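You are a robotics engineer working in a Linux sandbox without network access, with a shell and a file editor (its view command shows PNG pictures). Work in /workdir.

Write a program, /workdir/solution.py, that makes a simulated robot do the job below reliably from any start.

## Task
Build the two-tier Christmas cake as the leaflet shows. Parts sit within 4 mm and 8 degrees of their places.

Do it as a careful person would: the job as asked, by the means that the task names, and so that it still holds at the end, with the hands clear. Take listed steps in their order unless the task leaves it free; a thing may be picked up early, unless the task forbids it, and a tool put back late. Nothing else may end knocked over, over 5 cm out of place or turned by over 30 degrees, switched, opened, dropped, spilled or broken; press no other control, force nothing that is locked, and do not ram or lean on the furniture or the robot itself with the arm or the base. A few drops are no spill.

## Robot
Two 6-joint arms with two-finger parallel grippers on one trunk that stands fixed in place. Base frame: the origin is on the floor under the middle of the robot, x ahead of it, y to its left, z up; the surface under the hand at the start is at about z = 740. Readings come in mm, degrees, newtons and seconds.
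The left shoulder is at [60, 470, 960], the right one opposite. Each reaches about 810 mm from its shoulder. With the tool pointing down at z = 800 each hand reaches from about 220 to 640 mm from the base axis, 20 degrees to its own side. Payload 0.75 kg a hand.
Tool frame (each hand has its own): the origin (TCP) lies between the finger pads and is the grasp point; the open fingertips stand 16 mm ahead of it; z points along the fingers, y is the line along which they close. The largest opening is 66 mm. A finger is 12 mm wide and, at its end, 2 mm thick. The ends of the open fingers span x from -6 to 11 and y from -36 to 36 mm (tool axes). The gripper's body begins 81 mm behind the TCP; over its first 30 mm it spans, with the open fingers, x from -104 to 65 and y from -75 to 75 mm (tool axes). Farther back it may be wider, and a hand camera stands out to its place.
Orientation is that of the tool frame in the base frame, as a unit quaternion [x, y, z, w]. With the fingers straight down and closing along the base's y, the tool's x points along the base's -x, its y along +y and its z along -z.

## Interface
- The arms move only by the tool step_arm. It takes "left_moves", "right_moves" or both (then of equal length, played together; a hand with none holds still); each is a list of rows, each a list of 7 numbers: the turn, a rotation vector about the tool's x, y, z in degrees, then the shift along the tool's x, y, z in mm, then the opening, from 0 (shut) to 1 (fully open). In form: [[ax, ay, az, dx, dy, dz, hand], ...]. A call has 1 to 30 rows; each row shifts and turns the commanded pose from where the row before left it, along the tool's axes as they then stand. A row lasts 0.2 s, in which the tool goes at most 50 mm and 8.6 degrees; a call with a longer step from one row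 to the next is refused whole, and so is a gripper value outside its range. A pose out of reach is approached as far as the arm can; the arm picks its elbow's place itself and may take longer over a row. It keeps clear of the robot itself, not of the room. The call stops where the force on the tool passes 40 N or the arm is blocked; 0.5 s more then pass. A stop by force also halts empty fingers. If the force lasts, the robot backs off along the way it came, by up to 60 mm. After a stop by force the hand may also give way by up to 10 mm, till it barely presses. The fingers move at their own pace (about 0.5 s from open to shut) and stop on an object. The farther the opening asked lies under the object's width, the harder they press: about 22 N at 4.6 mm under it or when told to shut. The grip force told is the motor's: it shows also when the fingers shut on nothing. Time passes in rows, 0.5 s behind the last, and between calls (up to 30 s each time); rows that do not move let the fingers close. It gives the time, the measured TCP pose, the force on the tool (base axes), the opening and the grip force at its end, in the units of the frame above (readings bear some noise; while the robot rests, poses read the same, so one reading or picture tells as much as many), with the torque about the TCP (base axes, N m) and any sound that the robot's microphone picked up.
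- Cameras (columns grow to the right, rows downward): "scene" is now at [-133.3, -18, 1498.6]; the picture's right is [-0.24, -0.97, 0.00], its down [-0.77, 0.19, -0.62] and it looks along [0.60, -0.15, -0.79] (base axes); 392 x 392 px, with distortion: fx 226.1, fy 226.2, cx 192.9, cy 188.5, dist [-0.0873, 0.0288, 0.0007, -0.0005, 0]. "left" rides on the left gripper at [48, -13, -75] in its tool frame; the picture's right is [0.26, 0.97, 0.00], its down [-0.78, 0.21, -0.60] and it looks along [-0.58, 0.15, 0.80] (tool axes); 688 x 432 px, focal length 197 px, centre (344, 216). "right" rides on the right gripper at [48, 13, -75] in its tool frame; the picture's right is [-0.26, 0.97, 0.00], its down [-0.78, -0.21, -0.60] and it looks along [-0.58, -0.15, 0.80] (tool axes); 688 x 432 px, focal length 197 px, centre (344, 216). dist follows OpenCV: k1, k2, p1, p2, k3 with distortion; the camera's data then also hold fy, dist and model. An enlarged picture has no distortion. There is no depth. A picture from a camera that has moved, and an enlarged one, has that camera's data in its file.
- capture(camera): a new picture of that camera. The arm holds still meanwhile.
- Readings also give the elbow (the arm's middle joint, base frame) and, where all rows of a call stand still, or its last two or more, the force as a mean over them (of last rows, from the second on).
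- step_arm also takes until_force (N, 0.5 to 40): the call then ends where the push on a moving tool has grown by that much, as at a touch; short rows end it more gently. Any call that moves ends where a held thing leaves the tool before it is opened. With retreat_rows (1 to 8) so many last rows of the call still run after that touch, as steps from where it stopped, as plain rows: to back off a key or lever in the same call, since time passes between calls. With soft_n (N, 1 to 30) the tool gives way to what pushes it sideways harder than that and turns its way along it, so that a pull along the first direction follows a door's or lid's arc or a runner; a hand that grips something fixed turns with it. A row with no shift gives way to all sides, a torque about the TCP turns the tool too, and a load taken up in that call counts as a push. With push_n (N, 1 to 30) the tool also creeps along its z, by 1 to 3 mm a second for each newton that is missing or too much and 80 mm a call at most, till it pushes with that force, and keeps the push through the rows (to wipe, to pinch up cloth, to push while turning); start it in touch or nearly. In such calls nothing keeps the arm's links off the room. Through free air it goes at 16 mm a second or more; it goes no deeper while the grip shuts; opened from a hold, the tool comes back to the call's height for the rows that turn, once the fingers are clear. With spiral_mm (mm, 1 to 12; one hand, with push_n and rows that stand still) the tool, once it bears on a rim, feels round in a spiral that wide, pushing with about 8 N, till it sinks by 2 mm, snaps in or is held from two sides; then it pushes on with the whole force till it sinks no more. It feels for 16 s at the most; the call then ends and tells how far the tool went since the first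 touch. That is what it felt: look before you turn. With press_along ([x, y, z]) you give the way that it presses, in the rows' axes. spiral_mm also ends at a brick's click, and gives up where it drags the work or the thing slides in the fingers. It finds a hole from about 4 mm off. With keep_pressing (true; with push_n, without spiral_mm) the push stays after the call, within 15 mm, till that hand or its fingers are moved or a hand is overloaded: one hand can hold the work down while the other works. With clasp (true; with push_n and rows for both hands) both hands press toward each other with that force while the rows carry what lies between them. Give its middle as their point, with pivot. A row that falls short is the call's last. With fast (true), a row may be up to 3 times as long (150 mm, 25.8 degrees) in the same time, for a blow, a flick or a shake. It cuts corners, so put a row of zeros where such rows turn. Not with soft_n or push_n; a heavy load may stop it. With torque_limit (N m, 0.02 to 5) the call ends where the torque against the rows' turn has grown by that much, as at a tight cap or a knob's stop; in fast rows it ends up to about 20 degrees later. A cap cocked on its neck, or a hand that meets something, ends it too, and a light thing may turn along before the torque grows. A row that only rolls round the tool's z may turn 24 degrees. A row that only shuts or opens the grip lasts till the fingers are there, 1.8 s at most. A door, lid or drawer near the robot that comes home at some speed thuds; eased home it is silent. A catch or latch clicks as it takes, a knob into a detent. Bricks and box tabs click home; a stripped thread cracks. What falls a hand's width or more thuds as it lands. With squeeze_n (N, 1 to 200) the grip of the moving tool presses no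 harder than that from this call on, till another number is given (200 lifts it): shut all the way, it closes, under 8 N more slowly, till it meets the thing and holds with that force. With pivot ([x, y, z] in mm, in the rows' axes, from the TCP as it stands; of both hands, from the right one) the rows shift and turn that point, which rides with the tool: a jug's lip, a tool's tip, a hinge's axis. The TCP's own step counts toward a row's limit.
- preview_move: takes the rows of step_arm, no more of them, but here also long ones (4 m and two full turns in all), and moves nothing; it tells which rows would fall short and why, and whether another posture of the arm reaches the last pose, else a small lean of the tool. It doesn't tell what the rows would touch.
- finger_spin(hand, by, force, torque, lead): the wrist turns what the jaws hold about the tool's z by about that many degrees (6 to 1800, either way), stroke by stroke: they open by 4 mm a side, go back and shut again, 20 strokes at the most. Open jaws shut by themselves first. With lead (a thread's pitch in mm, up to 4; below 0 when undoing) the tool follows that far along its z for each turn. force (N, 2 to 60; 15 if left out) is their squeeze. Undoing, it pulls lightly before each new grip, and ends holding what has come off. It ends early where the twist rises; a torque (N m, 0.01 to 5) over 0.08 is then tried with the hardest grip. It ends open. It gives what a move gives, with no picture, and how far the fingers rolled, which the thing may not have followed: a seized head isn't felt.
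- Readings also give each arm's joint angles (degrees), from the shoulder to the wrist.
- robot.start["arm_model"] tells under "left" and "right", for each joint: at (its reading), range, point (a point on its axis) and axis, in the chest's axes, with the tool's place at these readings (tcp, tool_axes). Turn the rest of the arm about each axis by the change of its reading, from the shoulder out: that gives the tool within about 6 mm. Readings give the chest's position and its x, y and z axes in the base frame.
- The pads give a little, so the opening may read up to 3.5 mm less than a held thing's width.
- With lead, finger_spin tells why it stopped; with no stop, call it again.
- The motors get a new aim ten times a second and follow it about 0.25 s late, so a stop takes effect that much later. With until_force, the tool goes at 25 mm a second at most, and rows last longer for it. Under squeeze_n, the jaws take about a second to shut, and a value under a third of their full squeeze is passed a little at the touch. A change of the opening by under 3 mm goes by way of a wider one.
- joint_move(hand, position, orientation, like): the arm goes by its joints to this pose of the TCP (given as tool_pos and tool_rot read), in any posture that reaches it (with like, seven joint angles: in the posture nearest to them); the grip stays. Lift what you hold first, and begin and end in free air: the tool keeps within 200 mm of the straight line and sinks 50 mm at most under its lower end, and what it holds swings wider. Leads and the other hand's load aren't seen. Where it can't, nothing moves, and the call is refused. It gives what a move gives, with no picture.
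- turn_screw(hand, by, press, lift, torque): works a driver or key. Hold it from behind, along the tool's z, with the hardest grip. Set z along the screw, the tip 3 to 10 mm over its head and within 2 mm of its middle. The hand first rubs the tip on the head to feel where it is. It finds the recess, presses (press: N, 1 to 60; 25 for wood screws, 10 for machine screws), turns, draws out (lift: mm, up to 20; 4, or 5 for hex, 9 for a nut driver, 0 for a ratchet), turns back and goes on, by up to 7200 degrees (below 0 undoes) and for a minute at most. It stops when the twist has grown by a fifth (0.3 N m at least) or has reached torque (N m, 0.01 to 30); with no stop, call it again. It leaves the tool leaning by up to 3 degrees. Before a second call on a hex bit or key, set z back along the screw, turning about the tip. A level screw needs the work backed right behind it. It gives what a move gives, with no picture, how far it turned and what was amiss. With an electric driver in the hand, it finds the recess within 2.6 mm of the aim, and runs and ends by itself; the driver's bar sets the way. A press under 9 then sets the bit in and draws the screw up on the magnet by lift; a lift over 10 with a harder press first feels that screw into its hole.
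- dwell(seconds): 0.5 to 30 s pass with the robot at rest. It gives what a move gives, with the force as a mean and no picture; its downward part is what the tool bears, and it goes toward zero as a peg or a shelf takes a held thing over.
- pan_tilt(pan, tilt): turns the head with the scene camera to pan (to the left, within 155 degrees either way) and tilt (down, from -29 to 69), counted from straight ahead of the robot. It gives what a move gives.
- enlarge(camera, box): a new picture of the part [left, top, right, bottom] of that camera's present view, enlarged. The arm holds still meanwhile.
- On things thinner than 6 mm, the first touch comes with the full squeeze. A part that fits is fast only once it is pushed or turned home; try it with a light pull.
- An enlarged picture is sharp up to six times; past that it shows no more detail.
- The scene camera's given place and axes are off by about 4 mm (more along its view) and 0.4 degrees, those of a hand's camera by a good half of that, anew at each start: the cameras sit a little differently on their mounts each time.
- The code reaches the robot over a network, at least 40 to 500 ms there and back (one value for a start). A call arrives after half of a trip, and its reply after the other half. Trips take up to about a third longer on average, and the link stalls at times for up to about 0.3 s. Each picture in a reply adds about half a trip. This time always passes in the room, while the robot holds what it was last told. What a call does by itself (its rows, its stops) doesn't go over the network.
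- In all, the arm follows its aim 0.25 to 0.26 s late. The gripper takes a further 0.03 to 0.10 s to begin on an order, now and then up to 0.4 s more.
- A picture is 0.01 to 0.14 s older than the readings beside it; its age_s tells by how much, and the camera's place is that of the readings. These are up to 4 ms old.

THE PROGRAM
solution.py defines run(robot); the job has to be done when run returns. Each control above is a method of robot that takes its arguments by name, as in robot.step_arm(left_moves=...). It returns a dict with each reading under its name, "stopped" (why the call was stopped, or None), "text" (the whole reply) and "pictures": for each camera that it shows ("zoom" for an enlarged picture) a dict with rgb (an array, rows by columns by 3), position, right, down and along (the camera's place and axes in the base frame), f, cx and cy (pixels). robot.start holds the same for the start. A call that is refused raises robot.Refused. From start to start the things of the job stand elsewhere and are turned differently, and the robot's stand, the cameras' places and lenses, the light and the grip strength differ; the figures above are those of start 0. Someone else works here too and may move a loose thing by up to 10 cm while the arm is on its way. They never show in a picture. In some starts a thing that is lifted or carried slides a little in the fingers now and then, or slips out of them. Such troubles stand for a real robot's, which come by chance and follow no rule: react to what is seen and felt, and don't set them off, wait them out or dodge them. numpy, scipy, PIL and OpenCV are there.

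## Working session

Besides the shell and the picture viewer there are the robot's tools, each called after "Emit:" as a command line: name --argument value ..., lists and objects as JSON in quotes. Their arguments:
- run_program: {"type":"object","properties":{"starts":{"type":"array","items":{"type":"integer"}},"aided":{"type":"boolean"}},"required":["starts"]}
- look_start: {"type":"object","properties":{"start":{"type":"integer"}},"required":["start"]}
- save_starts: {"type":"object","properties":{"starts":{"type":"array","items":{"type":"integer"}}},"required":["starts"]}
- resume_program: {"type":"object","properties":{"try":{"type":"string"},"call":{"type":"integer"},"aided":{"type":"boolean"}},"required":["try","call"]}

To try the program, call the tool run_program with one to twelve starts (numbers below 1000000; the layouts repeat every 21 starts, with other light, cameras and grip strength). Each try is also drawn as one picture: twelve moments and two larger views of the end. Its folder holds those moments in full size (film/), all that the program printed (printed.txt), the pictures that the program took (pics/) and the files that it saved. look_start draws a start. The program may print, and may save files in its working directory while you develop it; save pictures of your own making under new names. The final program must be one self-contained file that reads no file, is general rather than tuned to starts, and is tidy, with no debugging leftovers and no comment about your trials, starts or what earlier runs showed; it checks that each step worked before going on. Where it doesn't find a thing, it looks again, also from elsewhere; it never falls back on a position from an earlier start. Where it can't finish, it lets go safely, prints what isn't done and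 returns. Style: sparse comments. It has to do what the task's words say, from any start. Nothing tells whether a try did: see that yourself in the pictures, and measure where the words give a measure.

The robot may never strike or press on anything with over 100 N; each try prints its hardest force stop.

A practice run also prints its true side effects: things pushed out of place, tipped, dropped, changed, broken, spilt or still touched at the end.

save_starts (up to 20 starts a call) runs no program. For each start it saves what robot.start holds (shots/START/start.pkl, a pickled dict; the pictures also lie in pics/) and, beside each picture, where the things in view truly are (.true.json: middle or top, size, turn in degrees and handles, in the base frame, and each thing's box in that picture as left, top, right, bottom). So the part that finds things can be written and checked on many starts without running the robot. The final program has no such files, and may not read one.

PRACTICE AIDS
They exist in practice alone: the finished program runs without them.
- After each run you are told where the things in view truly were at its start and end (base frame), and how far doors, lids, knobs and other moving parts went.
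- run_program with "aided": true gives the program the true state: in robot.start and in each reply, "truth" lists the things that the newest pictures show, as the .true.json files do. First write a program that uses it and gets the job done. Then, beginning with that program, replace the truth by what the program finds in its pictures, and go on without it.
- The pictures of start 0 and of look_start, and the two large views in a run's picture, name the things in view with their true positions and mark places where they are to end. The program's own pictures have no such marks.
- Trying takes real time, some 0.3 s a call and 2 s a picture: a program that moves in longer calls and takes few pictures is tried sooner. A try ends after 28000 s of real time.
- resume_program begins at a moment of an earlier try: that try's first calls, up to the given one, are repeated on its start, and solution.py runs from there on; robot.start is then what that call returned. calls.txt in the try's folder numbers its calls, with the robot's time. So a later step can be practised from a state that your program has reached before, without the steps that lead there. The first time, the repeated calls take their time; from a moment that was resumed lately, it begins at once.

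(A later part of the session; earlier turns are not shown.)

```bash
cd /workdir && ls && wc -l src/*.py dev/*.py && cat mk.sh build.sh && cat src/a_core.py src/b_calib.py
```

```text
__pycache__
build.sh
dev
lg.sh
mk.sh
pics
runs
sheet0.py
shots
solution.py
src
start0
   325 src/a_core.py
    94 src/b_calib.py
   159 src/d_shapes.py
   256 src/e_world.py
   277 src/f_rig.py
   253 src/g_plan.py
   267 src/h_work.py
   158 src/y_job.py
    10 src/z_main.py
    39 dev/ba0.py
    42 dev/ba1.py
     9 dev/cc.py
    16 dev/cl.py
    15 dev/cl2.py
    40 dev/devtools.py
    25 dev/dim.py
    13 dev/f0.py
    12 dev/fb.py
    19 dev/fg.py
     4 dev/flt.py
    30 dev/fp.py
    18 dev/fq.py
    11 dev/fr.py
    19 dev/gs.py
    18 dev/hl.py
    36 dev/kin0.py
  1728 dev/lib.py
    27 dev/loc0.py
    58 dev/loc1.py
    59 dev/log.py
    16 dev/m.py
    35 dev/main.py
    20 dev/pn.py
    12 dev/pr.py
    22 dev/pr2.py
    17 dev/pr3.py
    15 dev/r10.py
    27 dev/res.py
    55 dev/sim.py
     8 dev/sv.py
    25 dev/t1.py
    29 dev/t2.py
    25 dev/t3.py
    30 dev/t4.py
    66 dev/t5.py
     4 dev/t6.py
    95 dev/t7.py
    21 dev/t8.py
     7 dev/tr.py
     7 dev/v12.py
     8 dev/v13.py
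     5 dev/v14.py
     7 dev/v15.py
    20 dev/v16.py
    10 dev/v17.py
     9 dev/v18.py
    17 dev/v19.py
    10 dev/v9.py
    24 dev/vf.py
  4683 total
#!/bin/bash
# mk.sh [checkpoint file]
cd /workdir; cat dev/log.py dev/main.py > dev/t7.py
python3 - $1 >> dev/t7.py <<'P'
import sys,zlib,base64,pickle,json
if len(sys.argv)>1:
    s=pickle.load(open('/workdir/shots/0/start.pkl','rb'))
    print('STATE=(%r,%r)'%(base64.b64encode(zlib.compress(open(sys.argv[1],'rb').read())).decode(),json.loads(json.dumps({k:s[k] for k in('arm_model','chest position')}))))
else: print('STATE=None')
P
./build.sh dev/t7.py; python3 -c "import solution"
#!/bin/bash
# build.sh [dev script]: with a script, a development build
cd /workdir
if [ -n "$1" ]; then cat src/[a-y]_*.py dev/devtools.py $1 > solution.py; else cat src/[a-z]_*.py > solution.py; fi
cat src/[a-y]_*.py dev/devtools.py > dev/lib.py
python3 -m py_compile solution.py
"""Builds the two-tier Christmas cake. Lengths are in mm, angles in degrees, forces in N."""
import contextlib
import functools
import itertools
from collections import namedtuple

import cv2
import numpy as np
from scipy import ndimage
from scipy.optimize import least_squares
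from scipy.spatial import cKDTree
from scipy.spatial.transform import Rotation

COUNTER = 740.0
UP = np.array([0.0, 0.0, 1.0])


class Trouble(Exception):
    """A step did not work."""


def unit(v):
    v = np.asarray(v, float)
    return v / (np.linalg.norm(v, axis=-1, keepdims=True) + 1e-12)


def size_of(v):
    return np.linalg.norm(v, axis=-1)


def ramp(x, zero, one):
    return np.clip((x - zero) / (one - zero), 0, 1)


def turn(v):
    return cv2.Rodrigues(np.radians(np.asarray(v, float)))[0]


def turn_of(R):
    return Rotation.from_matrix(R).as_rotvec(degrees=True)


def about_z(a):
    c, s = np.cos(np.radians(a)), np.sin(np.radians(a))
    return np.array([[c, -s, 0], [s, c, 0], [0, 0, 1]])


def about_y(a):
    c, s = np.cos(np.radians(a)), np.sin(np.radians(a))
    return np.array([[c, 0, s], [0, 1, 0], [-s, 0, c]])


def heading(v):
    return np.degrees(np.arctan2(v[1], v[0]))


def angle_between(a, b):
    return np.degrees(np.arccos(np.clip(unit(a) @ unit(b), -1, 1)))


def turn_onto(a, b):
    return turn(unit(np.cross(a, b)) * angle_between(a, b))


def tool_axes(azimuth, lean):
    """Fingers closing level, pointing down and by `lean` toward `azimuth`."""
    return about_z(azimuth) @ about_y(180 - lean)


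class Pose:
    def __init__(self, p, R=None):
        self.p = np.array(p, float)
        self.R = np.eye(3) if R is None else np.array(R, float)

    def __mul__(self, other):
        return Pose(self.p + self.R @ other.p, self.R @ other.R)

    def inv(self):
        return Pose(-self.R.T @ self.p, self.R.T)

    def at(self, points):
        return np.asarray(points, float) @ self.R.T + self.p

    def local(self, points):
        return (np.asarray(points, float) - self.p) @ self.R

    def shifted(self, by):
        return Pose(self.p + by, self.R)

    def spun(self, angle):
        return Pose(self.p, self.R @ about_z(angle))

    def turned(self, R, pivot):
        return Pose(pivot + R @ (self.p - pivot), R @ self.R)

    def toward(self, other, t):
        return Pose(self.p + t * (other.p - self.p), turn(t * turn_of(other.R @ self.R.T)) @ self.R)

    @property
    def axis(self):
        return self.R[:, 2]


STILL = Pose([0, 0, 0])


def sample(image, pixels):
    flat = np.clip(pixels.reshape(-1, 2), -5, 5000).astype(np.float32)
    padded = np.resize(flat, (len(flat) // 1024 + 1, 1024, 2))
    values = cv2.remap(image, padded, None, cv2.INTER_LINEAR)
    return values.reshape(-1, *image.shape[2:])[:len(flat)].reshape(pixels.shape[:-1] + image.shape[2:])


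class View:
    """A picture with the pinhole camera that took it."""

    def __init__(self, data, camera):
        self.rgb, self.camera = data["rgb"], camera
        self.f, self.c = data["f"], np.array([data["cx"], data["cy"]]) - 0.5
        u, _, v = np.linalg.svd(np.array([data["right"], data["down"], data["along"]]).T)
        self.told = self.pose = Pose(data["position"], u @ v)
        self.open = np.pad(np.ones(np.array(self.rgb.shape[:2]) - 4, np.uint8), 2)
        self.q, self.gains = None, np.ones(3, np.float32)

    def project(self, points, pose=None):
        p = (pose or self.pose).local(points)
        return p[..., :2] / np.maximum(p[..., 2:], 1e-3) * self.f + self.c

    def on_level(self, pixels, z):
        d = (np.asarray(pixels, float) - self.c) / self.f
        d = np.concatenate([d, np.ones_like(d[..., :1])], -1) @ self.pose.R.T
        return self.pose.p + d * (z - self.pose.p[2]) / d[..., 2:]

    def shows(self, points):
        return sample(self.open, self.project(points)) > 0

    def cover(self, pieces):
        """Marks what these convex pieces of the robot hide."""
        for points in pieces:
            points = points[self.pose.local(points)[:, 2] > 8]
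            if len(points) > 2:
                cv2.fillConvexPoly(self.open, cv2.convexHull(self.project(points).round().astype(np.int32)), 0)

    def flat(self, corner, shape, z, step=1.0):
        """The level z seen from above (rows along x, columns along y), and where it is seen."""
        K = np.array([[self.f, 0, self.c[0]], [0, self.f, self.c[1]], [0, 0, 1]])
        o = np.array([corner[0], corner[1], z]) - self.pose.p
        H = K @ self.pose.R.T @ np.array([[0, step, o[0]], [step, 0, o[1]], [0, 0, o[2]]])
        rgb = cv2.warpPerspective(self.rgb, H, shape[::-1], flags=cv2.INTER_CUBIC | cv2.WARP_INVERSE_MAP)
        seen = cv2.warpPerspective(self.open, H, shape[::-1], flags=cv2.INTER_NEAREST | cv2.WARP_INVERSE_MAP) > 0
        rows, cols = np.ogrid[:shape[0], :shape[1]]
        return rgb, seen & (H[2, 0] * cols + H[2, 1] * rows + H[2, 2] > 20)

    def soft(self):
        return cv2.GaussianBlur(self.rgb * self.gains, (0, 0), 0.6)

    def bright(self):
        return max(np.percentile(self.rgb[::3, ::3].min(2), 99.5), 130.0)


def tint(rgb, name, bright):
    """How much pixels have the named colour, from 0 to 1; `bright` is the level of white."""
    r, g, b = np.moveaxis(rgb, -1, 0)
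    high, low = np.maximum(np.maximum(r, g), b), np.minimum(np.minimum(r, g), b)
    if name == "green":
        return ramp((g - np.maximum(r, b)) / (g + 12), 0.04, 0.2)
    if name == "red":
        return ramp((r - np.maximum(g, b)) / (r + 15), 0.33, 0.55)
    if name == "wood":
        orange = (r - g) / (r + 15)
        return ramp((r - b) / (r + 15), 0.16, 0.32) * ramp(orange, 0.48, 0.36) * ramp(orange, -0.08, -0.02)
    white = ramp((high - low) / (high + 15), 0.32, 0.18) * ramp(low / bright, 0.3, 0.55)
    return {"white": white, "hole": 1 - white, "any": np.full_like(white, 0.7)}[name]


# ---------------------------------------------------------------- arms

UPPER_ARM, ELBOW_OFFSET, FOREARM, HAND = 300.0, 60.0, 300.0, 199.5
OPENING = 66.0
JOINT_LOW = np.array([-170, -100, 17, -168, 3, -172.0])
JOINT_HIGH = np.array([170, 70.6, 170, 168, 123, 172.0])
# Joint offsets, base shift, base tilt, camera shift, camera turn: how far each may be off.
ARM_DOUBT = np.array([1, 1, 1, 3, 3, 3, 3, 3, 2, 0.3, 0.3, 2.5, 2.5, 2.5, 0.25, 0.25, 0.25])


def hull_points(sections, spacing):
    """Points on a solid given by its cross sections (z, x from, x to, y from, y to)."""
    sections, points = np.array(sections, float), []
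    for a, b in zip(sections, sections[1:]):
        count = int((a[0] - b[0]) / spacing(a[0])) + 1
        for z, x0, x1, y0, y1 in np.linspace(a, b, count + 1)[:count + int(b[0] == sections[-1, 0])]:
            xs, ys = (np.linspace(u, v, int((v - u) / spacing(z)) + 2) for u, v in ((x0, x1), (y0, y1)))
            points += [(x, y, z) for x in xs for y in ys if z == sections[0, 0] or x in (x0, x1) or y in (y0, y1)]
    return np.array(points)


FINGER = hull_points([(15.5, -1, 9, 0, 2), (0, -7, 13.5, 1.5, 9), (-20, -15, 19.5, 3.5, 17), (-42, -23.5, 26.5, 5.5, 26.5),
                      (-55, -27, 28, 6.5, 27), (-78, -20, 20, 7, 27)], lambda z: 7 - z / 6)
RAIL = hull_points([(-72, -11, 11, -75, 75), (-81, -21, 21, -75, 75), (-98, -31, 31, -75, 75), (-105, -31, 25, -75, 75)], lambda z: 19)
CAMERA = hull_points([(-69, 42, 58, 2, 24), (-80, 36, 62, 2, 24), (-90, 42, 58, 2, 24)], lambda z: 14)
CAMERA_BOX = hull_points([(-95.5, -103, -99, -21, 21), (-114, -111, -60, -21, 21), (-135, -78, -35, -21, 21)], lambda z: 18)
WRIST = hull_points([(-105, -40, 25, -28, 28), (-170, -36, 26, -30, 30), (-235, -36, 36, -38, 38)], lambda z: 26)


class Arm:
    def __init__(self, name, start):
        self.name, self.side = name, 1 if name == "right" else -1
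        self.shoulder = np.array(start["arm_model"][name]["point"][1]) + np.round(start["chest position"])
        across = unit([-0.2563 * self.side, 0.9666, 0])
        along = unit([-0.5763, -0.1528 * self.side, 0.8028])
        self.mount = Pose([47.6, 12.7 * self.side, -74.8], np.array([across, np.cross(along, across), along]).T)
        self.set_errors(np.zeros(len(ARM_DOUBT)))
        self.read(start)
        self.aim, self.in_step = self.q, False
        self.learnt, self.last_run = np.zeros((2, 6)), None
        self.grip = 1.0
        self.load = self.grasp = None

    def set_errors(self, e):
        self.errors = e
        self.base = Pose(e[6:9]) * STILL.turned(turn([e[9], e[10], 0]), self.shoulder)
        self.eye = Pose(self.mount.p + e[11:14], turn(e[14:17]) @ self.mount.R)

    def read(self, reply):
        self.q = np.delete(reply[self.name + "_joint angles"], 2) + [0.04, -0.18, 0.2, -0.1, 0, 0.1]
        self.width = reply[self.name + "_gripper_width"]
        self.force = np.array(reply[self.name + "_force"])

    def links(self, q):
        R = about_z(self.side * q[0]) @ about_y(q[1])
        elbow = self.shoulder + R @ [ELBOW_OFFSET, 0, UPPER_ARM]
        R = R @ about_y(q[2])
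        wrist = elbow + R[:, 2] * FOREARM
        R = R @ about_z(self.side * q[3]) @ about_y(q[4]) @ about_z(self.side * q[5])
        return elbow, wrist, Pose(wrist + R[:, 2] * HAND, R)

    def forward(self, q):
        return self.links(q)[2]

    def inverse(self, p, R):
        """Joint angles for one tool pose or many, not a number where they are too far."""
        x, y, z = np.moveaxis(p - R[..., 2] * HAND - self.shoulder, -1, 0)
        upper, crank = np.hypot(UPPER_ARM, ELBOW_OFFSET), np.arctan2(ELBOW_OFFSET, UPPER_ARM)
        bend = (x * x + y * y + z * z - upper ** 2 - FOREARM ** 2) / (2 * upper * FOREARM)
        bend = np.arccos(np.where(np.abs(bend) <= 1, bend, np.nan))
        lift = np.arctan2(np.hypot(x, y), z) - np.arctan2(FOREARM * np.sin(bend), upper + FOREARM * np.cos(bend))
        a, b = np.arctan2(y, x), (lift + bend)[..., None]
        outward = np.cos(a)[..., None] * R[..., 0, :] + np.sin(a)[..., None] * R[..., 1, :]
        across = np.cos(a) * R[..., 1, 2] - np.sin(a) * R[..., 0, 2]
        under, along = np.cos(b) * outward - np.sin(b) * R[..., 2, :], np.sin(b) * outward + np.cos(b) * R[..., 2, :]
        return np.degrees(np.stack([self.side * a, lift - crank, bend + crank, self.side * np.arctan2(across, under[..., 2]),
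                                    np.arccos(np.clip(along[..., 2], -1, 1)),
                                    self.side * np.arctan2(along[..., 1], -along[..., 0])], -1))

    def true_pose(self, q):
        return self.base * self.forward(q + self.errors[:6])

    @property
    def pose(self):
        return self.true_pose(self.q)

    def readings(self, p, R):
        """The joint readings at which the tool truly has these poses."""
        return self.inverse(self.base.local(p), self.base.R.T @ R) - self.errors[:6]

    def joints_for(self, pose):
        q = self.readings(pose.p, pose.R)
        return q if np.all(q > JOINT_LOW) and np.all(q < JOINT_HIGH) else None

    def hand_pieces(self, width):
        finger = FINGER + [0, width / 2, 0]
        return [finger, finger * [1, -1, 1], RAIL, CAMERA * [1, self.side, 1], CAMERA_BOX, WRIST]

    def hand(self, width):
        return np.concatenate(self.hand_pieces(width))

    def pieces(self, q):
        """Points on the fingers, the rest of the hand and the forearm."""
        elbow, wrist, _ = self.links(q)
        pose, square = self.true_pose(q), np.concatenate([np.eye(3), -np.eye(3)]) * 42
        forearm = (np.linspace(wrist, elbow, 8)[:, None] + square).reshape(-1, 3)
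        return [pose.at(piece) for piece in self.hand_pieces(self.width)] + [forearm]

    def body(self, q):
        load = [(self.true_pose(q) * self.grasp.pose).at(self.load.shape.skin)] if self.load else []
        return np.concatenate(self.pieces(q) + load)

    def edges(self, q):
        """How far the aim must lie below and above the joints at q for them to move: sag and friction."""
        elbow, wrist, _ = self.links(q)
        lever = size_of((elbow - self.shoulder)[:2]) * np.sign(q[1] + 11) + size_of((wrist - self.shoulder)[:2])
        middle = np.array([0.1, -0.0024 * lever, -0.27, -0.15, -0.17, 0.2])
        half = np.array([0.14, 0.68 + 0.0008 * abs(lever), 0.44, 0.16, 0.27, 0.2])
        return np.array([middle - half, middle + half]) + self.learnt

    def aims_for(self, path):
        """Aims that draw the joints along the path in spite of sag and friction."""
        low, high = self.edges(self.q)
        slack = np.clip((self.aim - self.q - low) / np.maximum(high - low, 0.05), 0, 1)
        aims, before = [], self.q
        for q in path:
            slack = np.clip(slack + (q - before) / 0.1, 0, 1)
            low, high = self.edges(q)
            aims.append(q + low + slack * (high - low))
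            before = q
        return aims, slack

    def learn(self, rate):
        """Takes the miss of the last free move into the edges."""
        if self.last_run is not None:
            goal, slack = self.last_run
            miss = np.clip(goal - self.q, -0.5, 0.5) * rate
            self.learnt = np.clip(self.learnt + [miss * (1 - 0.6 * slack), miss * (0.4 + 0.6 * slack)], -1.2, 1.2)
            self.last_run = None

    def rows_through(self, aims):
        rows, before = [], self.forward(self.aim)
        for aim in aims:
            pose = self.forward(aim)
            step = before.inv() * pose
            rows.append([*map(float, turn_of(step.R)), *map(float, step.p), float(self.grip)])
            before, self.aim = pose, aim
        return rows


# ---------------------------------------------------------------- calibration on the counter's grain

MAP_CORNER, MAP_SHAPE = np.array([200.0, -800.0]), (620, 1400)


def grain(rgb, seen):
    """The fine pattern of the dark grey counter, and where that counter shows."""
    soft = cv2.blur(rgb, (5, 5)).astype(np.float32)
    high, low = soft.max(2), soft.min(2)
    level = np.median(high[seen]) if seen.any() else 0
    stone = (seen & (high - low < 0.4 * high + 6) & (high < max(2.2 * level, 130))).astype(np.float32)
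    log = np.log(cv2.cvtColor(rgb, cv2.COLOR_RGB2GRAY).astype(np.float32) + 12)
    mean = cv2.GaussianBlur(log * stone, (0, 0), 4) / (cv2.GaussianBlur(stone, (0, 0), 4) + 1e-3)
    return np.clip((cv2.GaussianBlur(log, (0, 0), 0.9) - mean) * stone, -0.4, 0.4), stone


def mosaic(views, z=COUNTER, corner=MAP_CORNER, shape=MAP_SHAPE, step=1.0):
    rgb, seen = np.zeros((*shape, 3), np.uint8), np.zeros(shape, bool)
    for view in views:
        part, where = view.flat(corner, shape, z, step)
        rgb[where] = part[where]
        seen |= where
    return rgb, seen


def match_grain(chart, view, reach, half=14, spacing=20):
    """Pairs of a place on the charted counter and the pixel of the view that shows it."""
    fine, stone = grain(*view.flat(MAP_CORNER, MAP_SHAPE, COUNTER))
    size = (2 * half + 1,) * 2
    usable = (cv2.blur(stone, size) > 0.97) & (cv2.blur((np.abs(fine) > 0.015).astype(np.float32), size) > 0.5)
    m, here, there = half + reach, [], []
    for r, c in itertools.product(range(m, MAP_SHAPE[0] - m, spacing), range(m, MAP_SHAPE[1] - m, spacing)):
        if not usable[r, c]:
            continue
        s = cv2.matchTemplate(chart[r - m:r + m + 1, c - m:c + m + 1],
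                              fine[r - half:r + half + 1, c - half:c + half + 1], cv2.TM_CCORR_NORMED)
        _, best, _, (j, i) = cv2.minMaxLoc(s)
        if best > 0.42 and min(i, j) > 0 and max(i, j) < 2 * reach:
            di = (s[i + 1, j] - s[i - 1, j]) / (4 * best - 2 * s[i + 1, j] - 2 * s[i - 1, j] + 1e-9)
            dj = (s[i, j + 1] - s[i, j - 1]) / (4 * best - 2 * s[i, j + 1] - 2 * s[i, j - 1] + 1e-9)
            here.append([r, c])
            there.append([r + i + di - reach, c + j + dj - reach])
    if len(here) < 15:
        return None
    here, there = np.array(here, float), np.array(there)
    _, agree = cv2.findHomography(here, there, cv2.RANSAC, 2.5 if reach > 10 else 1.2)
    if agree is None or agree.sum() < 15:
        return None
    here, there = (np.insert(p[agree.ravel() > 0] + MAP_CORNER, 2, COUNTER, axis=1) for p in (here, there))
    return there, view.project(here)


def locate(chart, view):
    """Corrects the view's pose by the counter's grain; gives the pairs that it rests on."""
    for reach in (42, 8, 3):
        pairs = match_grain(chart, view, reach)
        if pairs is None:
            return None

        def moved(x):
            return Pose(view.pose.p + x[3:], turn(x[:3]) @ view.pose.R)

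        fit = least_squares(lambda x: (view.project(pairs[0], moved(x)) - pairs[1]).ravel(), np.zeros(6),
                            loss="soft_l1", f_scale=0.4, x_scale=[0.3] * 3 + [1] * 3)
        view.pose = moved(fit.x)
    keep = np.linspace(0, len(pairs[0]) - 1, min(len(pairs[0]), 70)).astype(int)
    return pairs[0][keep], pairs[1][keep]


def fit_errors(arms, head, sightings):
    """Fits both arms' errors and the head camera's; gives the head's correction and the misfit in pixels."""
    n = len(ARM_DOUBT)
    doubt = np.concatenate([ARM_DOUBT, ARM_DOUBT, [0.4, 0.4, 0.3, 3, 3, 5]])

    def head_correction(x):
        R = turn(x[2 * n:2 * n + 3])
        return Pose(head + x[2 * n + 3:] - R @ head, R)

    def misfit(x):
        x = x * doubt
        for i, arm in enumerate(arms):
            arm.set_errors(x[i * n:i * n + n])
        fix, out = head_correction(x), []
        eye = fix.at(head)
        for arm, view, places, pixels in sightings:
            rays = fix.at(places) - eye
            places = eye + rays * (COUNTER - eye[2]) / rays[:, 2:]
            out.append((view.project(places, arm.true_pose(view.q) * arm.eye) - pixels).ravel())
        return np.concatenate(out)

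    x = least_squares(lambda x: np.concatenate([misfit(x), 0.7 * x]), np.zeros(len(doubt)), loss="soft_l1").x
    return head_correction(x * doubt), np.sqrt(np.mean(misfit(x) ** 2))
```

```bash
cd /workdir && cat src/d_shapes.py
```

```text
# ---------------------------------------------------------------- round shapes and their outlines in pictures

FAR = 30.0


class Shape:
    """A body of revolution. The profile lists (height, radius) from the foot up; marks are holes in it.
    One of several colours shows as its coats, each up to its own height."""

    def __init__(self, name, colour, profile, marks=(), coats=(), up_to=np.inf):
        self.name, self.colour, self.marks, self.up_to = name, colour, marks, up_to
        self.pieces = [(coat, STILL) for coat in coats or [self]] + list(marks)
        self.profile = np.array(profile, float)
        self.length, self.radius = self.profile.max(0)
        self.corners = np.array([(profile[0][0], 0), *profile, (profile[-1][0], 0)], float)
        run = np.diff(self.corners, axis=0)
        self.normals = unit(np.c_[-run[:, 1], run[:, 0]])
        solid = np.zeros((int(2 * self.length + 4 * FAR) + 8, int(2 * self.radius + 2 * FAR) + 8), np.uint8)
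        cv2.fillPoly(solid, [np.round(2 * (self.corners + [FAR, 0]))[:, ::-1].astype(np.int32)], 1)
        self.depths = (ndimage.distance_transform_edt(1 - solid) - np.maximum(ndimage.distance_transform_edt(solid) - 1, 0)) / 2
        self.skin = np.array([[r * np.cos(a), r * np.sin(a), h]
                              for p, o in zip(self.corners, self.corners[1:])
                              for h, r in np.linspace(p, o, int(size_of(o - p) / 14) + 2)[1:]
                              for a in np.linspace(0, 2 * np.pi, int(r / 2) + 2)[1:]])

    def radius_at(self, h):
        return np.interp(h, *self.profile.T, left=0, right=0)

    def distance(self, local):
        rows = np.clip(2 * (local[..., 2] + FAR) + 0.5, 0, self.depths.shape[0] - 1).astype(int)
        cols = np.minimum(2 * np.hypot(local[..., 0], local[..., 1]) + 0.5, self.depths.shape[1] - 1).astype(int)
        return self.depths[rows, cols]

    def outline(self, pose, eye):
        """Points of the outline seen from the eye, with their outward normals."""
        e = pose.local(eye)
        far, spacing = np.hypot(e[0], e[1]), np.clip(self.radius / 5, 1.2, 6)
        lead = self.normals[:, 0] * (e[2] - self.corners[:-1, 0]) - self.normals[:, 1] * self.corners[:-1, 1]
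        rows = []
        for i, (nh, nr) in enumerate(self.normals):
            a, b = self.corners[i:i + 2]
            if abs(lead[i]) < nr * far:
                count = round(size_of(b - a) / max(spacing, 2))
                for t, side in itertools.product((np.arange(count) + 0.5) / max(count, 1), (-1, 1)):
                    rows.append([[*(a + t * (b - a)), nh, nr, side * np.arccos(-lead[i] / (nr * far))]])
            if i and np.linalg.det(self.normals[i - 1:i + 1]) < 0:
                psi = np.linspace(0, 2 * np.pi, int(2 * np.pi * a[1] / spacing) + 4)[1:]
                facing = self.normals[i - 1:i + 1, 1] * far * np.cos(psi)[:, None] + lead[i - 1:i + 1]
                rim = facing.prod(1) < 0
                normal = unit(np.abs(facing[rim, ::-1]) @ self.normals[i - 1:i + 1])
                rows.append(np.c_[np.tile(a, (rim.sum(), 1)), normal, psi[rim]])
        h, r, nh, nr, psi = np.concatenate(rows).T
        psi = psi + np.arctan2(e[1], e[0])
        points = np.c_[r * np.cos(psi), r * np.sin(psi), h]
        normals = np.c_[nr * np.cos(psi), nr * np.sin(psi), nh]
        probe = (points + 0.8 * normals)[:, None] + unit(points - e)[:, None] * np.linspace(-50, 50, 51)[:, None]
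        clear = (np.hypot(probe[..., 0], probe[..., 1]) >= self.radius_at(probe[..., 2])).all(1) & (h <= self.up_to)
        return pose.at(points[clear]), normals[clear] @ pose.R.T


def edge_lines(view, colour, points, normals, reach):
    """Along each normal: the offsets, how much each looks like the rim of a thing of that colour, the contrast."""
    window = max(1.5 * np.median(view.pose.local(points)[:, 2]) / view.f, min(reach / 6, 2), 0.45)
    step = window / 3
    count = int(max(reach, window) / step) + 1
    pixels = view.project(points[:, None] + normals[:, None] * ((np.arange(-count - 3, count + 3) + 0.5) * step)[:, None])
    rgb = sample(view.soft, pixels)
    rgb = (rgb[:, :-2] + rgb[:, 1:-1] + rgb[:, 2:]) / 3
    inner, outer = rgb[:, :-3], rgb[:, 3:]
    contrast = size_of(inner - outer)
    share = tint(rgb, colour, view.bright)
    within = np.pad(share, ((0, 0), (1, 0)), "edge")[:, :-4]
    beyond = np.pad(share, ((0, 0), (0, 1)), "edge")[:, 4:]
    likeness = ramp(contrast / (25 + 0.35 * size_of(rgb).mean(1, keepdims=True)), 0.06, 0.4) * (0.3 + 0.7 * within) * (1 - 0.5 * beyond)
    valid = sample(view.open, pixels)
    likeness *= (contrast >= ndimage.maximum_filter1d(contrast, 3)) & (ndimage.minimum_filter1d(valid, 7)[:, 2:-3] > 0)
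    return np.arange(-count, count + 1) * step, likeness, contrast


def fit_motion(bodies, views, doubt, pivot, axes=np.eye(3)):
    """Moves bodies (shape, pose, what hides it) as one till their outlines lie on the pictures' edges. The doubt (three
    shifts, three turns) tells how far they may be off. Gives the motion and, for each view, the share of outline met."""
    pieces = [(piece, pose * place, hidden) for shape, pose, hidden in bodies for piece, place in shape.pieces]
    doubt, span = np.array(doubt, float), max(max(shape.length, shape.radius) for shape, _, _ in bodies)
    prior = np.diag(1 / np.concatenate([doubt, np.full(len(views), 0.25)]) ** 2)
    wide = np.clip(2.2 * np.hypot(doubt[:3].max(), np.radians(doubt[3:].max()) * span * 0.7), 3, 25)
    x, motion, chance = np.zeros(6 + len(views)), STILL, np.random.default_rng(0)
    for reach, spread in ((wide, 1), (wide / 2 + 1, 0.4), (3, 0), (2, 0), (1.5, 0)):
        lines, met, seen, whole = [], *np.zeros((3, len(views)))
        for (i, view), (piece, pose, hidden) in itertools.product(enumerate(views), pieces):
            points, normals = piece.outline(motion * pose, view.pose.p)
            shown = view.shows(points) & ~hidden(points + normals, view.pose.p)
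            seen[i], whole[i] = seen[i] + shown.sum(), whole[i] + len(points)
            if shown.any():
                points, normals = points[shown], normals[shown]
                slope = np.zeros((len(points), len(x)))
                slope[:, :3], slope[:, 6 + i] = normals @ axes, 1
                slope[:, 3:6] = np.radians(np.cross(points - pivot - axes @ x[:3], normals)) @ axes
                pixel = view.pose.local(points)[:, 2] / view.f
                lines.append((i, slope, pixel, *edge_lines(view, piece.colour, points, normals, reach)))
        if not lines:
            break
        if spread:
            trials = np.vstack([np.zeros(6), chance.normal(size=(2500, 6)) * doubt * spread])
            score = -0.6 * (((trials + x[:6]) / doubt) ** 2).sum(1)
            for _, slope, _, offsets, likeness, _ in lines:
                step = offsets[1] - offsets[0]
                near = np.pad(likeness, ((0, 0), (1, 1)))
                near = sum(ndimage.maximum_filter1d(near, 2 * int(k / step + 0.5) + 1) for k in (0.7, 0.8 + reach / 12)) / 2
                near[:, [0, -1]] = 0
                index = np.clip((trials @ slope[:, :6].T - offsets[0]) / step + 1.5, 0, len(offsets) + 1).astype(int)
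                score += near[np.arange(len(near)), index].sum(1)
            x[:6] += trials[np.argmax(score)]
        else:
            found = []
            for i, slope, pixel, offsets, likeness, contrast in lines:
                best = np.argmax((likeness * (1 - 0.5 * (offsets / offsets[-1]) ** 2))[:, 1:-1], 1) + 1
                before, peak, after = (contrast[np.arange(len(best)), best + k] for k in (-1, 0, 1))
                shift = np.clip((after - before) / np.maximum(4 * peak - 2 * before - 2 * after, 1e-3), -0.5, 0.5)
                offset, clear = offsets[best] + shift * (offsets[1] - offsets[0]), likeness[np.arange(len(best)), best]
                met[i] += (ramp(clear, 0.08, 0.45) * (np.abs(offset - x[6 + i]) < np.hypot(0.7 * pixel, 0.9))).sum()
                found.append((slope, offset + slope[:, :6] @ x[:6], clear, np.hypot(0.5 * pixel, 0.3)))
            slope, aim, clear, noise = (np.concatenate(column) for column in zip(*found))
            for scale in (reach, reach / 2, reach / 3, reach / 3):
                weight = clear / (1 + ((aim - slope @ x) / np.hypot(scale, noise)) ** 2) ** 2 / (3 * noise) ** 2
                x = np.linalg.solve(slope.T * weight @ slope + prior, slope.T * weight @ aim)
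        motion = STILL.turned(turn(axes @ x[3:6]), pivot).shifted(axes @ x[:3])
    return motion, np.where(seen > np.clip(0.12 * whole, 6, 14), met / np.maximum(seen, 1), np.nan)


def fit_pose(shape, pose, views, doubt, hidden, pivot=None, axes=np.eye(3)):
    pivot = pose.at([0, 0, shape.length / 2]) if pivot is None else pivot
    motion, met = fit_motion([(shape, pose, hidden)], views, doubt, pivot, axes)
    return motion * pose, met


def agreement(met):
    met = met[np.isfinite(met)]
    return met.mean() if len(met) else 0.0


def square(radius, z):
    return [Pose(about_z(a) @ [radius, 0, z]) for a in (0, 90, 180, 270)]


DOWEL_HOLE = Shape("hole", "hole", [(-0.9, 6.2), (-0.7, 6.2)])
PLATE_HOLE = Shape("hole", "hole", [(-0.5, 7.5), (-0.3, 7.5)])
CANDLE_HOLE = Shape("hole", "hole", [(-1.2, 2.4), (-1.0, 2.4)])
DOWEL = Shape("dowel", "wood", [(0, 3.5), (2.5, 6), (125.5, 6), (128, 3.5)])
PILLAR = Shape("pillar", "white", [(0, 13.5), (4, 13.5), (4.1, 12), (7, 12), (7.1, 10.8),
                                   (42.9, 10.8), (43, 12), (45.9, 12), (46, 13.5), (50, 13.5)])
FIR = Shape("fir", "green", [(0, 11.5), (11, 11.5), (33, 4.9), (43.5, 0.8)])
HOLDER, WAX = [(0, 0.6), (3, 1.8), (17.5, 1.8), (17.6, 4.5), (19.5, 7.2), (22, 7.2)], [(22.1, 5.5), (59, 5.5), (66, 1.8)]
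CANDLE = Shape("candle", "red", HOLDER + WAX, coats=[Shape("holder", "wood", HOLDER + WAX, up_to=22), Shape("wax", "red", WAX)])
PLATE = Shape("tier plate", "white", [(0, 76), (4, 76), (4.1, 8), (21, 8), (24, 5)], [(PLATE_HOLE, p) for p in square(58, 4)])
SMALL_CAKE = Shape("small cake", "any", [(0.4, 40.7), (47.5, 41.5), (50, 39)], [(CANDLE_HOLE, p) for p in square(26, 50)])
LARGE_CAKE = Shape("large cake", "any", [(1, 104.6), (11, 105.3), (11.1, 90), (73, 90.7), (76, 88.4)], [(DOWEL_HOLE, p) for p in square(58, 76)])
```

```bash
cd /workdir && cat src/e_world.py
```

```text
# ---------------------------------------------------------------- what stands on the counter

BOARD_TOP, BOARD_HALF, CAKE_TOP = COUNTER + 18, np.array([145, 111, 18]), COUNTER + 76
STAND = 178.0, 848.0  # The arms keep out of the robot's own stand: below this x and z.
VOXEL, VOXEL_CORNER, VOXEL_COUNT = 8.0, np.array([330.0, -660.0, COUNTER + 4]), (62, 158, 42)
# How a loose part may rest: its tilt, the height of its foot over the ground, the heights at which its colour shows.
RESTS = {DOWEL: [(0, -15, (60, 122)), (90, 6, (5, 123))], CANDLE: [(0, -15, (27, 57)), (92.6, 8.2, (25, 57))],
         PILLAR: [(0, 0, (4, 46)), (90, 13.5, (3, 47))], FIR: [(0, 0, (3, 28)), (109, 14.5, (3, 30))]}


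class Part:
    def __init__(self, shape, pose):
        self.shape, self.pose, self.seat = shape, pose, None

    @property
    def middle(self):
        return self.pose.at([0, 0, self.shape.length / 2])

    @property
    def top(self):
        return self.pose.at([0, 0, self.shape.length])

    @property
    def skin(self):
        return self.pose.at(self.shape.skin)

    @property
    def tilt(self):
        return angle_between(self.pose.axis, UP)

    def overlaps(self, other):
        core = self.pose.at(np.outer(np.linspace(0.3, 0.9, 7), [0, 0, self.shape.length]))
        return other.shape.distance(other.pose.local(core)).min() < 2


def dark_spots(view):
    """Middles and areas of the compact dark spots on white, in pixels."""
    low = view.soft.min(2)
    around = cv2.morphologyEx(low, cv2.MORPH_CLOSE, np.ones((29, 29), np.uint8))
    dark = (low < 0.72 * around) & (around > 0.55 * view.bright) & (view.open > 0)
    _, _, stats, middles = cv2.connectedComponentsWithStats(dark.astype(np.uint8))
    compact = stats[1:, 4] > 0.55 * stats[1:, 2] * stats[1:, 3]
    return middles[1:][compact], stats[1:, 4][compact]


def best_views(views, point):
    """The sharpest views of a point: one from the head, three from the hands."""
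    def sharpness(view):
        return view.f / size_of(view.pose.p - point) * view.shows(point + 25 * np.r_[np.eye(3), -np.eye(3)]).mean() ** 2

    ranked = sorted((v for v in views if v.shows(point)), key=sharpness, reverse=True)
    return [v for v in ranked if v.camera == "scene"][:1] + [v for v in ranked if v.camera != "scene"][:3]


def bar_score(shape, band, feet, axis, views):
    """How much the views show a bar of the shape's colour and width from each foot along the axis."""
    heights = np.linspace(*band, 5)
    radii = shape.radius_at(heights)[:, None]
    total, weight = np.zeros((2, 2, len(feet)))
    for view in views:
        line = feet[:, None] + heights[:, None] * axis
        shown = view.shows(line).mean(1)
        use = shown > 0.7
        if use.any():
            line = line[use]
            side = unit(np.cross(axis, line - view.pose.p))
            score = 1.0
            for sign in (-1, 1):
                inner, outer = (sample(view.soft, view.project(line + sign * side * r)) for r in (0.55 * radii, radii + 4))
                step = size_of(inner - outer) / (25 + 0.35 * size_of(inner))
                score = np.minimum(score, tint(inner, shape.colour, view.bright) * ramp(step, 0.05, 0.6))
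            total[int(view.camera == "scene"), use] += score.mean(1)
            weight[int(view.camera == "scene"), use] += 1
    return (total[0] + total[1] / np.maximum(weight[1], 1)) / (weight[0] + (weight[1] > 0) + 0.4)


class World:
    def __init__(self):
        self.parts, self.boards, self.clutter, self.misses = [], [], None, []

    def of(self, shape):
        return [part for part in self.parts if part.shape is shape]

    @property
    def stack(self):
        """The large cake and what is built on it."""
        return [part for part in self.parts if part.seat or part.shape is LARGE_CAKE]

    def room(self, points, skip=None, flats=1.0, clutter=True):
        """Each point's distance from the things. That from the counter and the boards counts `flats` times."""
        flat = points.reshape(-1, 3)
        x, y, z = np.ascontiguousarray(flat.T)
        room = z - COUNTER
        low = np.flatnonzero(z < BOARD_TOP + FAR)
        for pose in self.boards:
            out = np.abs(pose.local(flat[low])) - BOARD_HALF
            room[low] = np.minimum(room[low], size_of(np.maximum(out, 0)) + np.minimum(out.max(1), 0))
        room = np.minimum(room * flats, FAR)
        for part in self.parts:
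            if part is not skip:
                skin = part.skin
                a, b = skin.min(0) - FAR, skin.max(0) + FAR
                near = np.flatnonzero((z < b[2]) & (y > a[1]) & (y < b[1]) & (x > a[0]) & (x < b[0]))
                if len(near):
                    room[near] = np.minimum(room[near], part.shape.distance(part.pose.local(flat[near])))
        if clutter:
            room = np.minimum(room, np.hypot(np.maximum(x - STAND[0], 0), np.maximum(z - STAND[1], 0)))
        if clutter and self.clutter is not None:
            cell = [np.clip((v - c) / VOXEL + 0.5, 0, n - 1).astype(int) for v, c, n in zip((x, y, z), VOXEL_CORNER, VOXEL_COUNT)]
            room = np.minimum(room, self.clutter[tuple(cell)])
        return room.reshape(points.shape[:-1])

    def hides(self, skip=None):
        def hidden(points, eye):
            steps = np.r_[0:30:3, 30:190:5]
            rays = points[:, None] + unit(eye - points)[:, None] * steps[:, None]
            return (self.room(rays, skip, clutter=False) < np.minimum(steps / 15 - 0.9, 1.2)).any(1)

        return hidden

    def ground(self, xy):
        """The height of the surface at each place."""
        z = np.full(len(xy), COUNTER)
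        for pose in self.boards:
            z[(np.abs((xy - pose.p[:2]) @ pose.R[:2, :2]) < BOARD_HALF[:2]).all(1)] = BOARD_TOP
        for part in self.parts:
            for shape, radius, height in ((LARGE_CAKE, 91, 76), (PLATE, 76, 4), (SMALL_CAKE, 40, 50)):
                if part.shape is shape:
                    on = size_of(xy - part.pose.p[:2]) < radius
                    z[on] = np.maximum(z[on], part.pose.p[2] + height)
        return z

    def find_boards(self, views):
        votes, count = np.zeros((2, *MAP_SHAPE), np.float32)
        for group in [[v for v in views if v.camera == "scene"]] + [[v] for v in views if v.camera != "scene"]:
            rgb, seen = mosaic(group, BOARD_TOP)
            rgb, bright = cv2.blur(rgb, (3, 3)) * group[0].gains, group[0].bright
            votes, count = votes + seen * tint(rgb, "wood", bright) * ramp(rgb[..., 0] / bright, 0.3, 0.5), count + seen
        wood, sides = (votes / np.maximum(count, 1)).astype(np.float32), 2 * BOARD_HALF[:2]
        self.boards = []
        for _ in range(2):
            fits = []
            for angle in np.arange(-90, 90, 1.5):
                frame = np.c_[about_z(-angle)[:2, :2] * 2, [0, 0]]
                frame[:, 2] = np.array(MAP_SHAPE[::-1]) / 2 - frame[:, :2] @ [350, 350]
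                level = cv2.warpAffine(wood, frame, (700, 700), flags=cv2.WARP_INVERSE_MAP)
                inner, outer = (cv2.boxFilter(level, -1, tuple(sides[::-1] // 2 + rim), normalize=False) for rim in (0, 16))
                _, score, _, pixel = cv2.minMaxLoc(2 * inner - outer)
                fits.append((score, Pose([*(MAP_CORNER + (frame @ [*pixel, 1])[::-1]), COUNTER], about_z(angle))))
            score, pose = max(fits, key=lambda fit: fit[0])
            if score > 0.2 * sides.prod() / 4:
                self.boards.append(pose)
                corners = pose.at((BOARD_HALF + 10) * [[1, 1, 0], [1, -1, 0], [-1, -1, 0], [-1, 1, 0]])[:, :2] - MAP_CORNER
                cv2.fillConvexPoly(wood, corners[:, ::-1].astype(np.int32), 0)

    def find_disc(self, shape, views):
        """Finds a cake or the plate by its square of holes."""
        hole, place = shape.marks[0]
        radius, guesses = place.p[0], []
        for view in views:
            pixels, areas = dark_spots(view)
            for ground in (COUNTER, BOARD_TOP):
                spots = view.on_level(pixels, ground + place.p[2])
                ratio = areas * (size_of(spots - view.pose.p) / view.f / hole.radius) ** 2 / np.pi
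                spots = spots[(ratio > 0.25) & (ratio < 3)][:, :2]
                for a, b in itertools.combinations(spots, 2):
                    middle, arm = (a + b) / 2, (a - b) / 2
                    if abs(size_of(arm) - radius) < 0.4 + radius / 40:
                        others = [size_of(spots - middle - s * arm[::-1] * [-1, 1]).min() < 2.2 for s in (-1, 1)]
                        if any(others) and self.ground(middle[None])[0] == ground:
                            guesses.append((sum(others), Pose([*middle, ground], about_z(heading(arm) % 90))))
        tried, fits = [], []
        for _, pose in sorted(guesses, key=lambda guess: -guess[0]):
            if len(tried) < 8 and all(size_of(pose.p - p) > 5 for p in tried):
                tried.append(pose.p)
                pose, met = fit_pose(shape, pose, best_views(views, pose.at([0, 0, place.p[2]])), [2, 2, 0.2, 0.1, 0.1, 2],
                                     self.hides())
                fits.append((agreement(met), pose))
        quality, pose = max(fits, key=lambda fit: fit[0], default=(0, None))
        if quality > 0.45:
            self.parts.append(Part(shape, pose))

    def guesses(self, shape, rest, views):
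        """Parts resting in this way that the views may show, the likeliest first."""
        tilt, rise, band = rest
        xy = np.mgrid[225:740:3, -650:440:3].reshape(2, -1).T.astype(float)
        ground, centre, guesses = self.ground(xy), np.mean(band), []
        places = np.c_[xy, ground + rise + centre * np.cos(np.radians(tilt))][(rise >= 0) | (ground == BOARD_TOP)]
        coloured, seen = np.zeros((2, len(places)))
        for view in views:
            share = cv2.dilate(tint(view.soft, shape.colour, view.bright), np.ones((9, 9), np.uint8))
            shown = view.shows(places)
            coloured, seen = coloured + shown * sample(share, view.project(places)), seen + shown
        places = places[coloured > 0.3 * np.maximum(seen, 1)]
        places = places[self.room(places, clutter=False) > 2]
        yaws = {DOWEL: range(0, 180, 4), PILLAR: range(0, 180, 15)}.get(shape, range(0, 360, 15))
        for R in [about_z(yaw) @ about_y(tilt) for yaw in yaws] if tilt else [np.eye(3)]:
            feet = places - centre * R[:, 2]
            score = bar_score(shape, band, feet, R[:, 2], views)
            guesses += [(score[i], Pose(feet[i], R)) for i in np.argsort(-score)[:100 if tilt else 900] if score[i] > 0.15]
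        return [Part(shape, pose) for _, pose in sorted(guesses, key=lambda guess: -guess[0])]

    def quality(self, part, band, views, met):
        """How well the views bear out a part at its pose."""
        line = part.pose.at(np.outer(np.linspace(*band, 5), UP))
        clear = [view for view in views if self.hides(part)(line, view.pose.p).mean() < 0.3]
        bar = bar_score(part.shape, band, part.pose.p[None], part.pose.axis, clear)[0]
        return agreement(met) * min(1, 0.3 + 1.4 * bar) * min(1, 0.5 + 0.25 * np.isfinite(met).sum())

    def find_parts(self, shape, views, wanted):
        """Searches every surface for loose parts: standing, lying, or propped on something."""
        def best(least):
            chosen = []
            for quality, part in sorted(fits, key=lambda fit: -fit[0]):
                if quality > least and not any(part.overlaps(other) for other in self.parts + chosen):
                    chosen.append(part)
            return chosen[:wanted]

        fits = []
        for rest, propped in [(rest, False) for rest in RESTS[shape]] + [(RESTS[shape][1], True)]:
            tried, sure = [], best(0.62)
            for guess in self.guesses(shape, rest, views) if len(sure) < wanted else []:
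                if len(tried) == 14 or len(sure) == wanted:
                    break
                if any(guess.overlaps(other) for other in sure) or any(
                        size_of(guess.middle - o.middle) < (22 if rest[0] else 8) and guess.pose.axis @ o.pose.axis > 0 for o in tried):
                    continue
                near = best_views(views, guess.middle)
                sink, sway = (6, 9) if propped else (0.5, 2.5 if shape is CANDLE else 0.5)
                pose, met = fit_pose(shape, guess.pose, near, [3, 3, sink, sway, sway, 6 if rest[0] else 0.1], self.hides())
                part = Part(shape, pose)
                fits.append((self.quality(part, rest[2], near, met) - 0.12 * propped, part))
                tried, sure = tried + [guess], best(0.62)
        self.parts += best(0.4)

    def find_clutter(self, views):
        """Whatever else hides the counter from every camera is something to keep away from."""
        self.clutter = None
        cells = np.moveaxis(np.indices(VOXEL_COUNT), 0, -1) * VOXEL + VOXEL_CORNER
        solid, seen = np.ones(VOXEL_COUNT, bool), np.zeros(VOXEL_COUNT, bool)
        for view in views:
            high, low = (f(cv2.blur(view.soft, (5, 5)), 2) for f in (np.max, np.min))
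            stone = (high - low < 0.35 * high + 6) & (low < 0.55 * view.bright)
            shown = view.shows(cells)
            solid &= ~(shown & (sample(stone.astype(np.uint8), view.project(cells)) > 0))
            seen |= shown
        known = self.ground(cells[:, :, 0, :2].reshape(-1, 2)).reshape(VOXEL_COUNT[:2]) > COUNTER
        known = ndimage.binary_dilation(known, np.ones((3, 3)), 3) | (self.room(cells[:, :, 1] + [0, 0, 20]) < 14)
        footing = ndimage.binary_opening(solid[..., 0] & seen[..., 0] & ~known, np.ones((2, 2)))
        solid = np.logical_and.accumulate(solid, 2) & footing[..., None]
        solid[[0, -1]], solid[:, [0, -1]], solid[..., -1] = False, False, False
        if solid.any():
            self.clutter = ndimage.distance_transform_edt(~solid) * VOXEL - VOXEL / 2
            self.clutter[0] = np.maximum(self.clutter[0], FAR)
```

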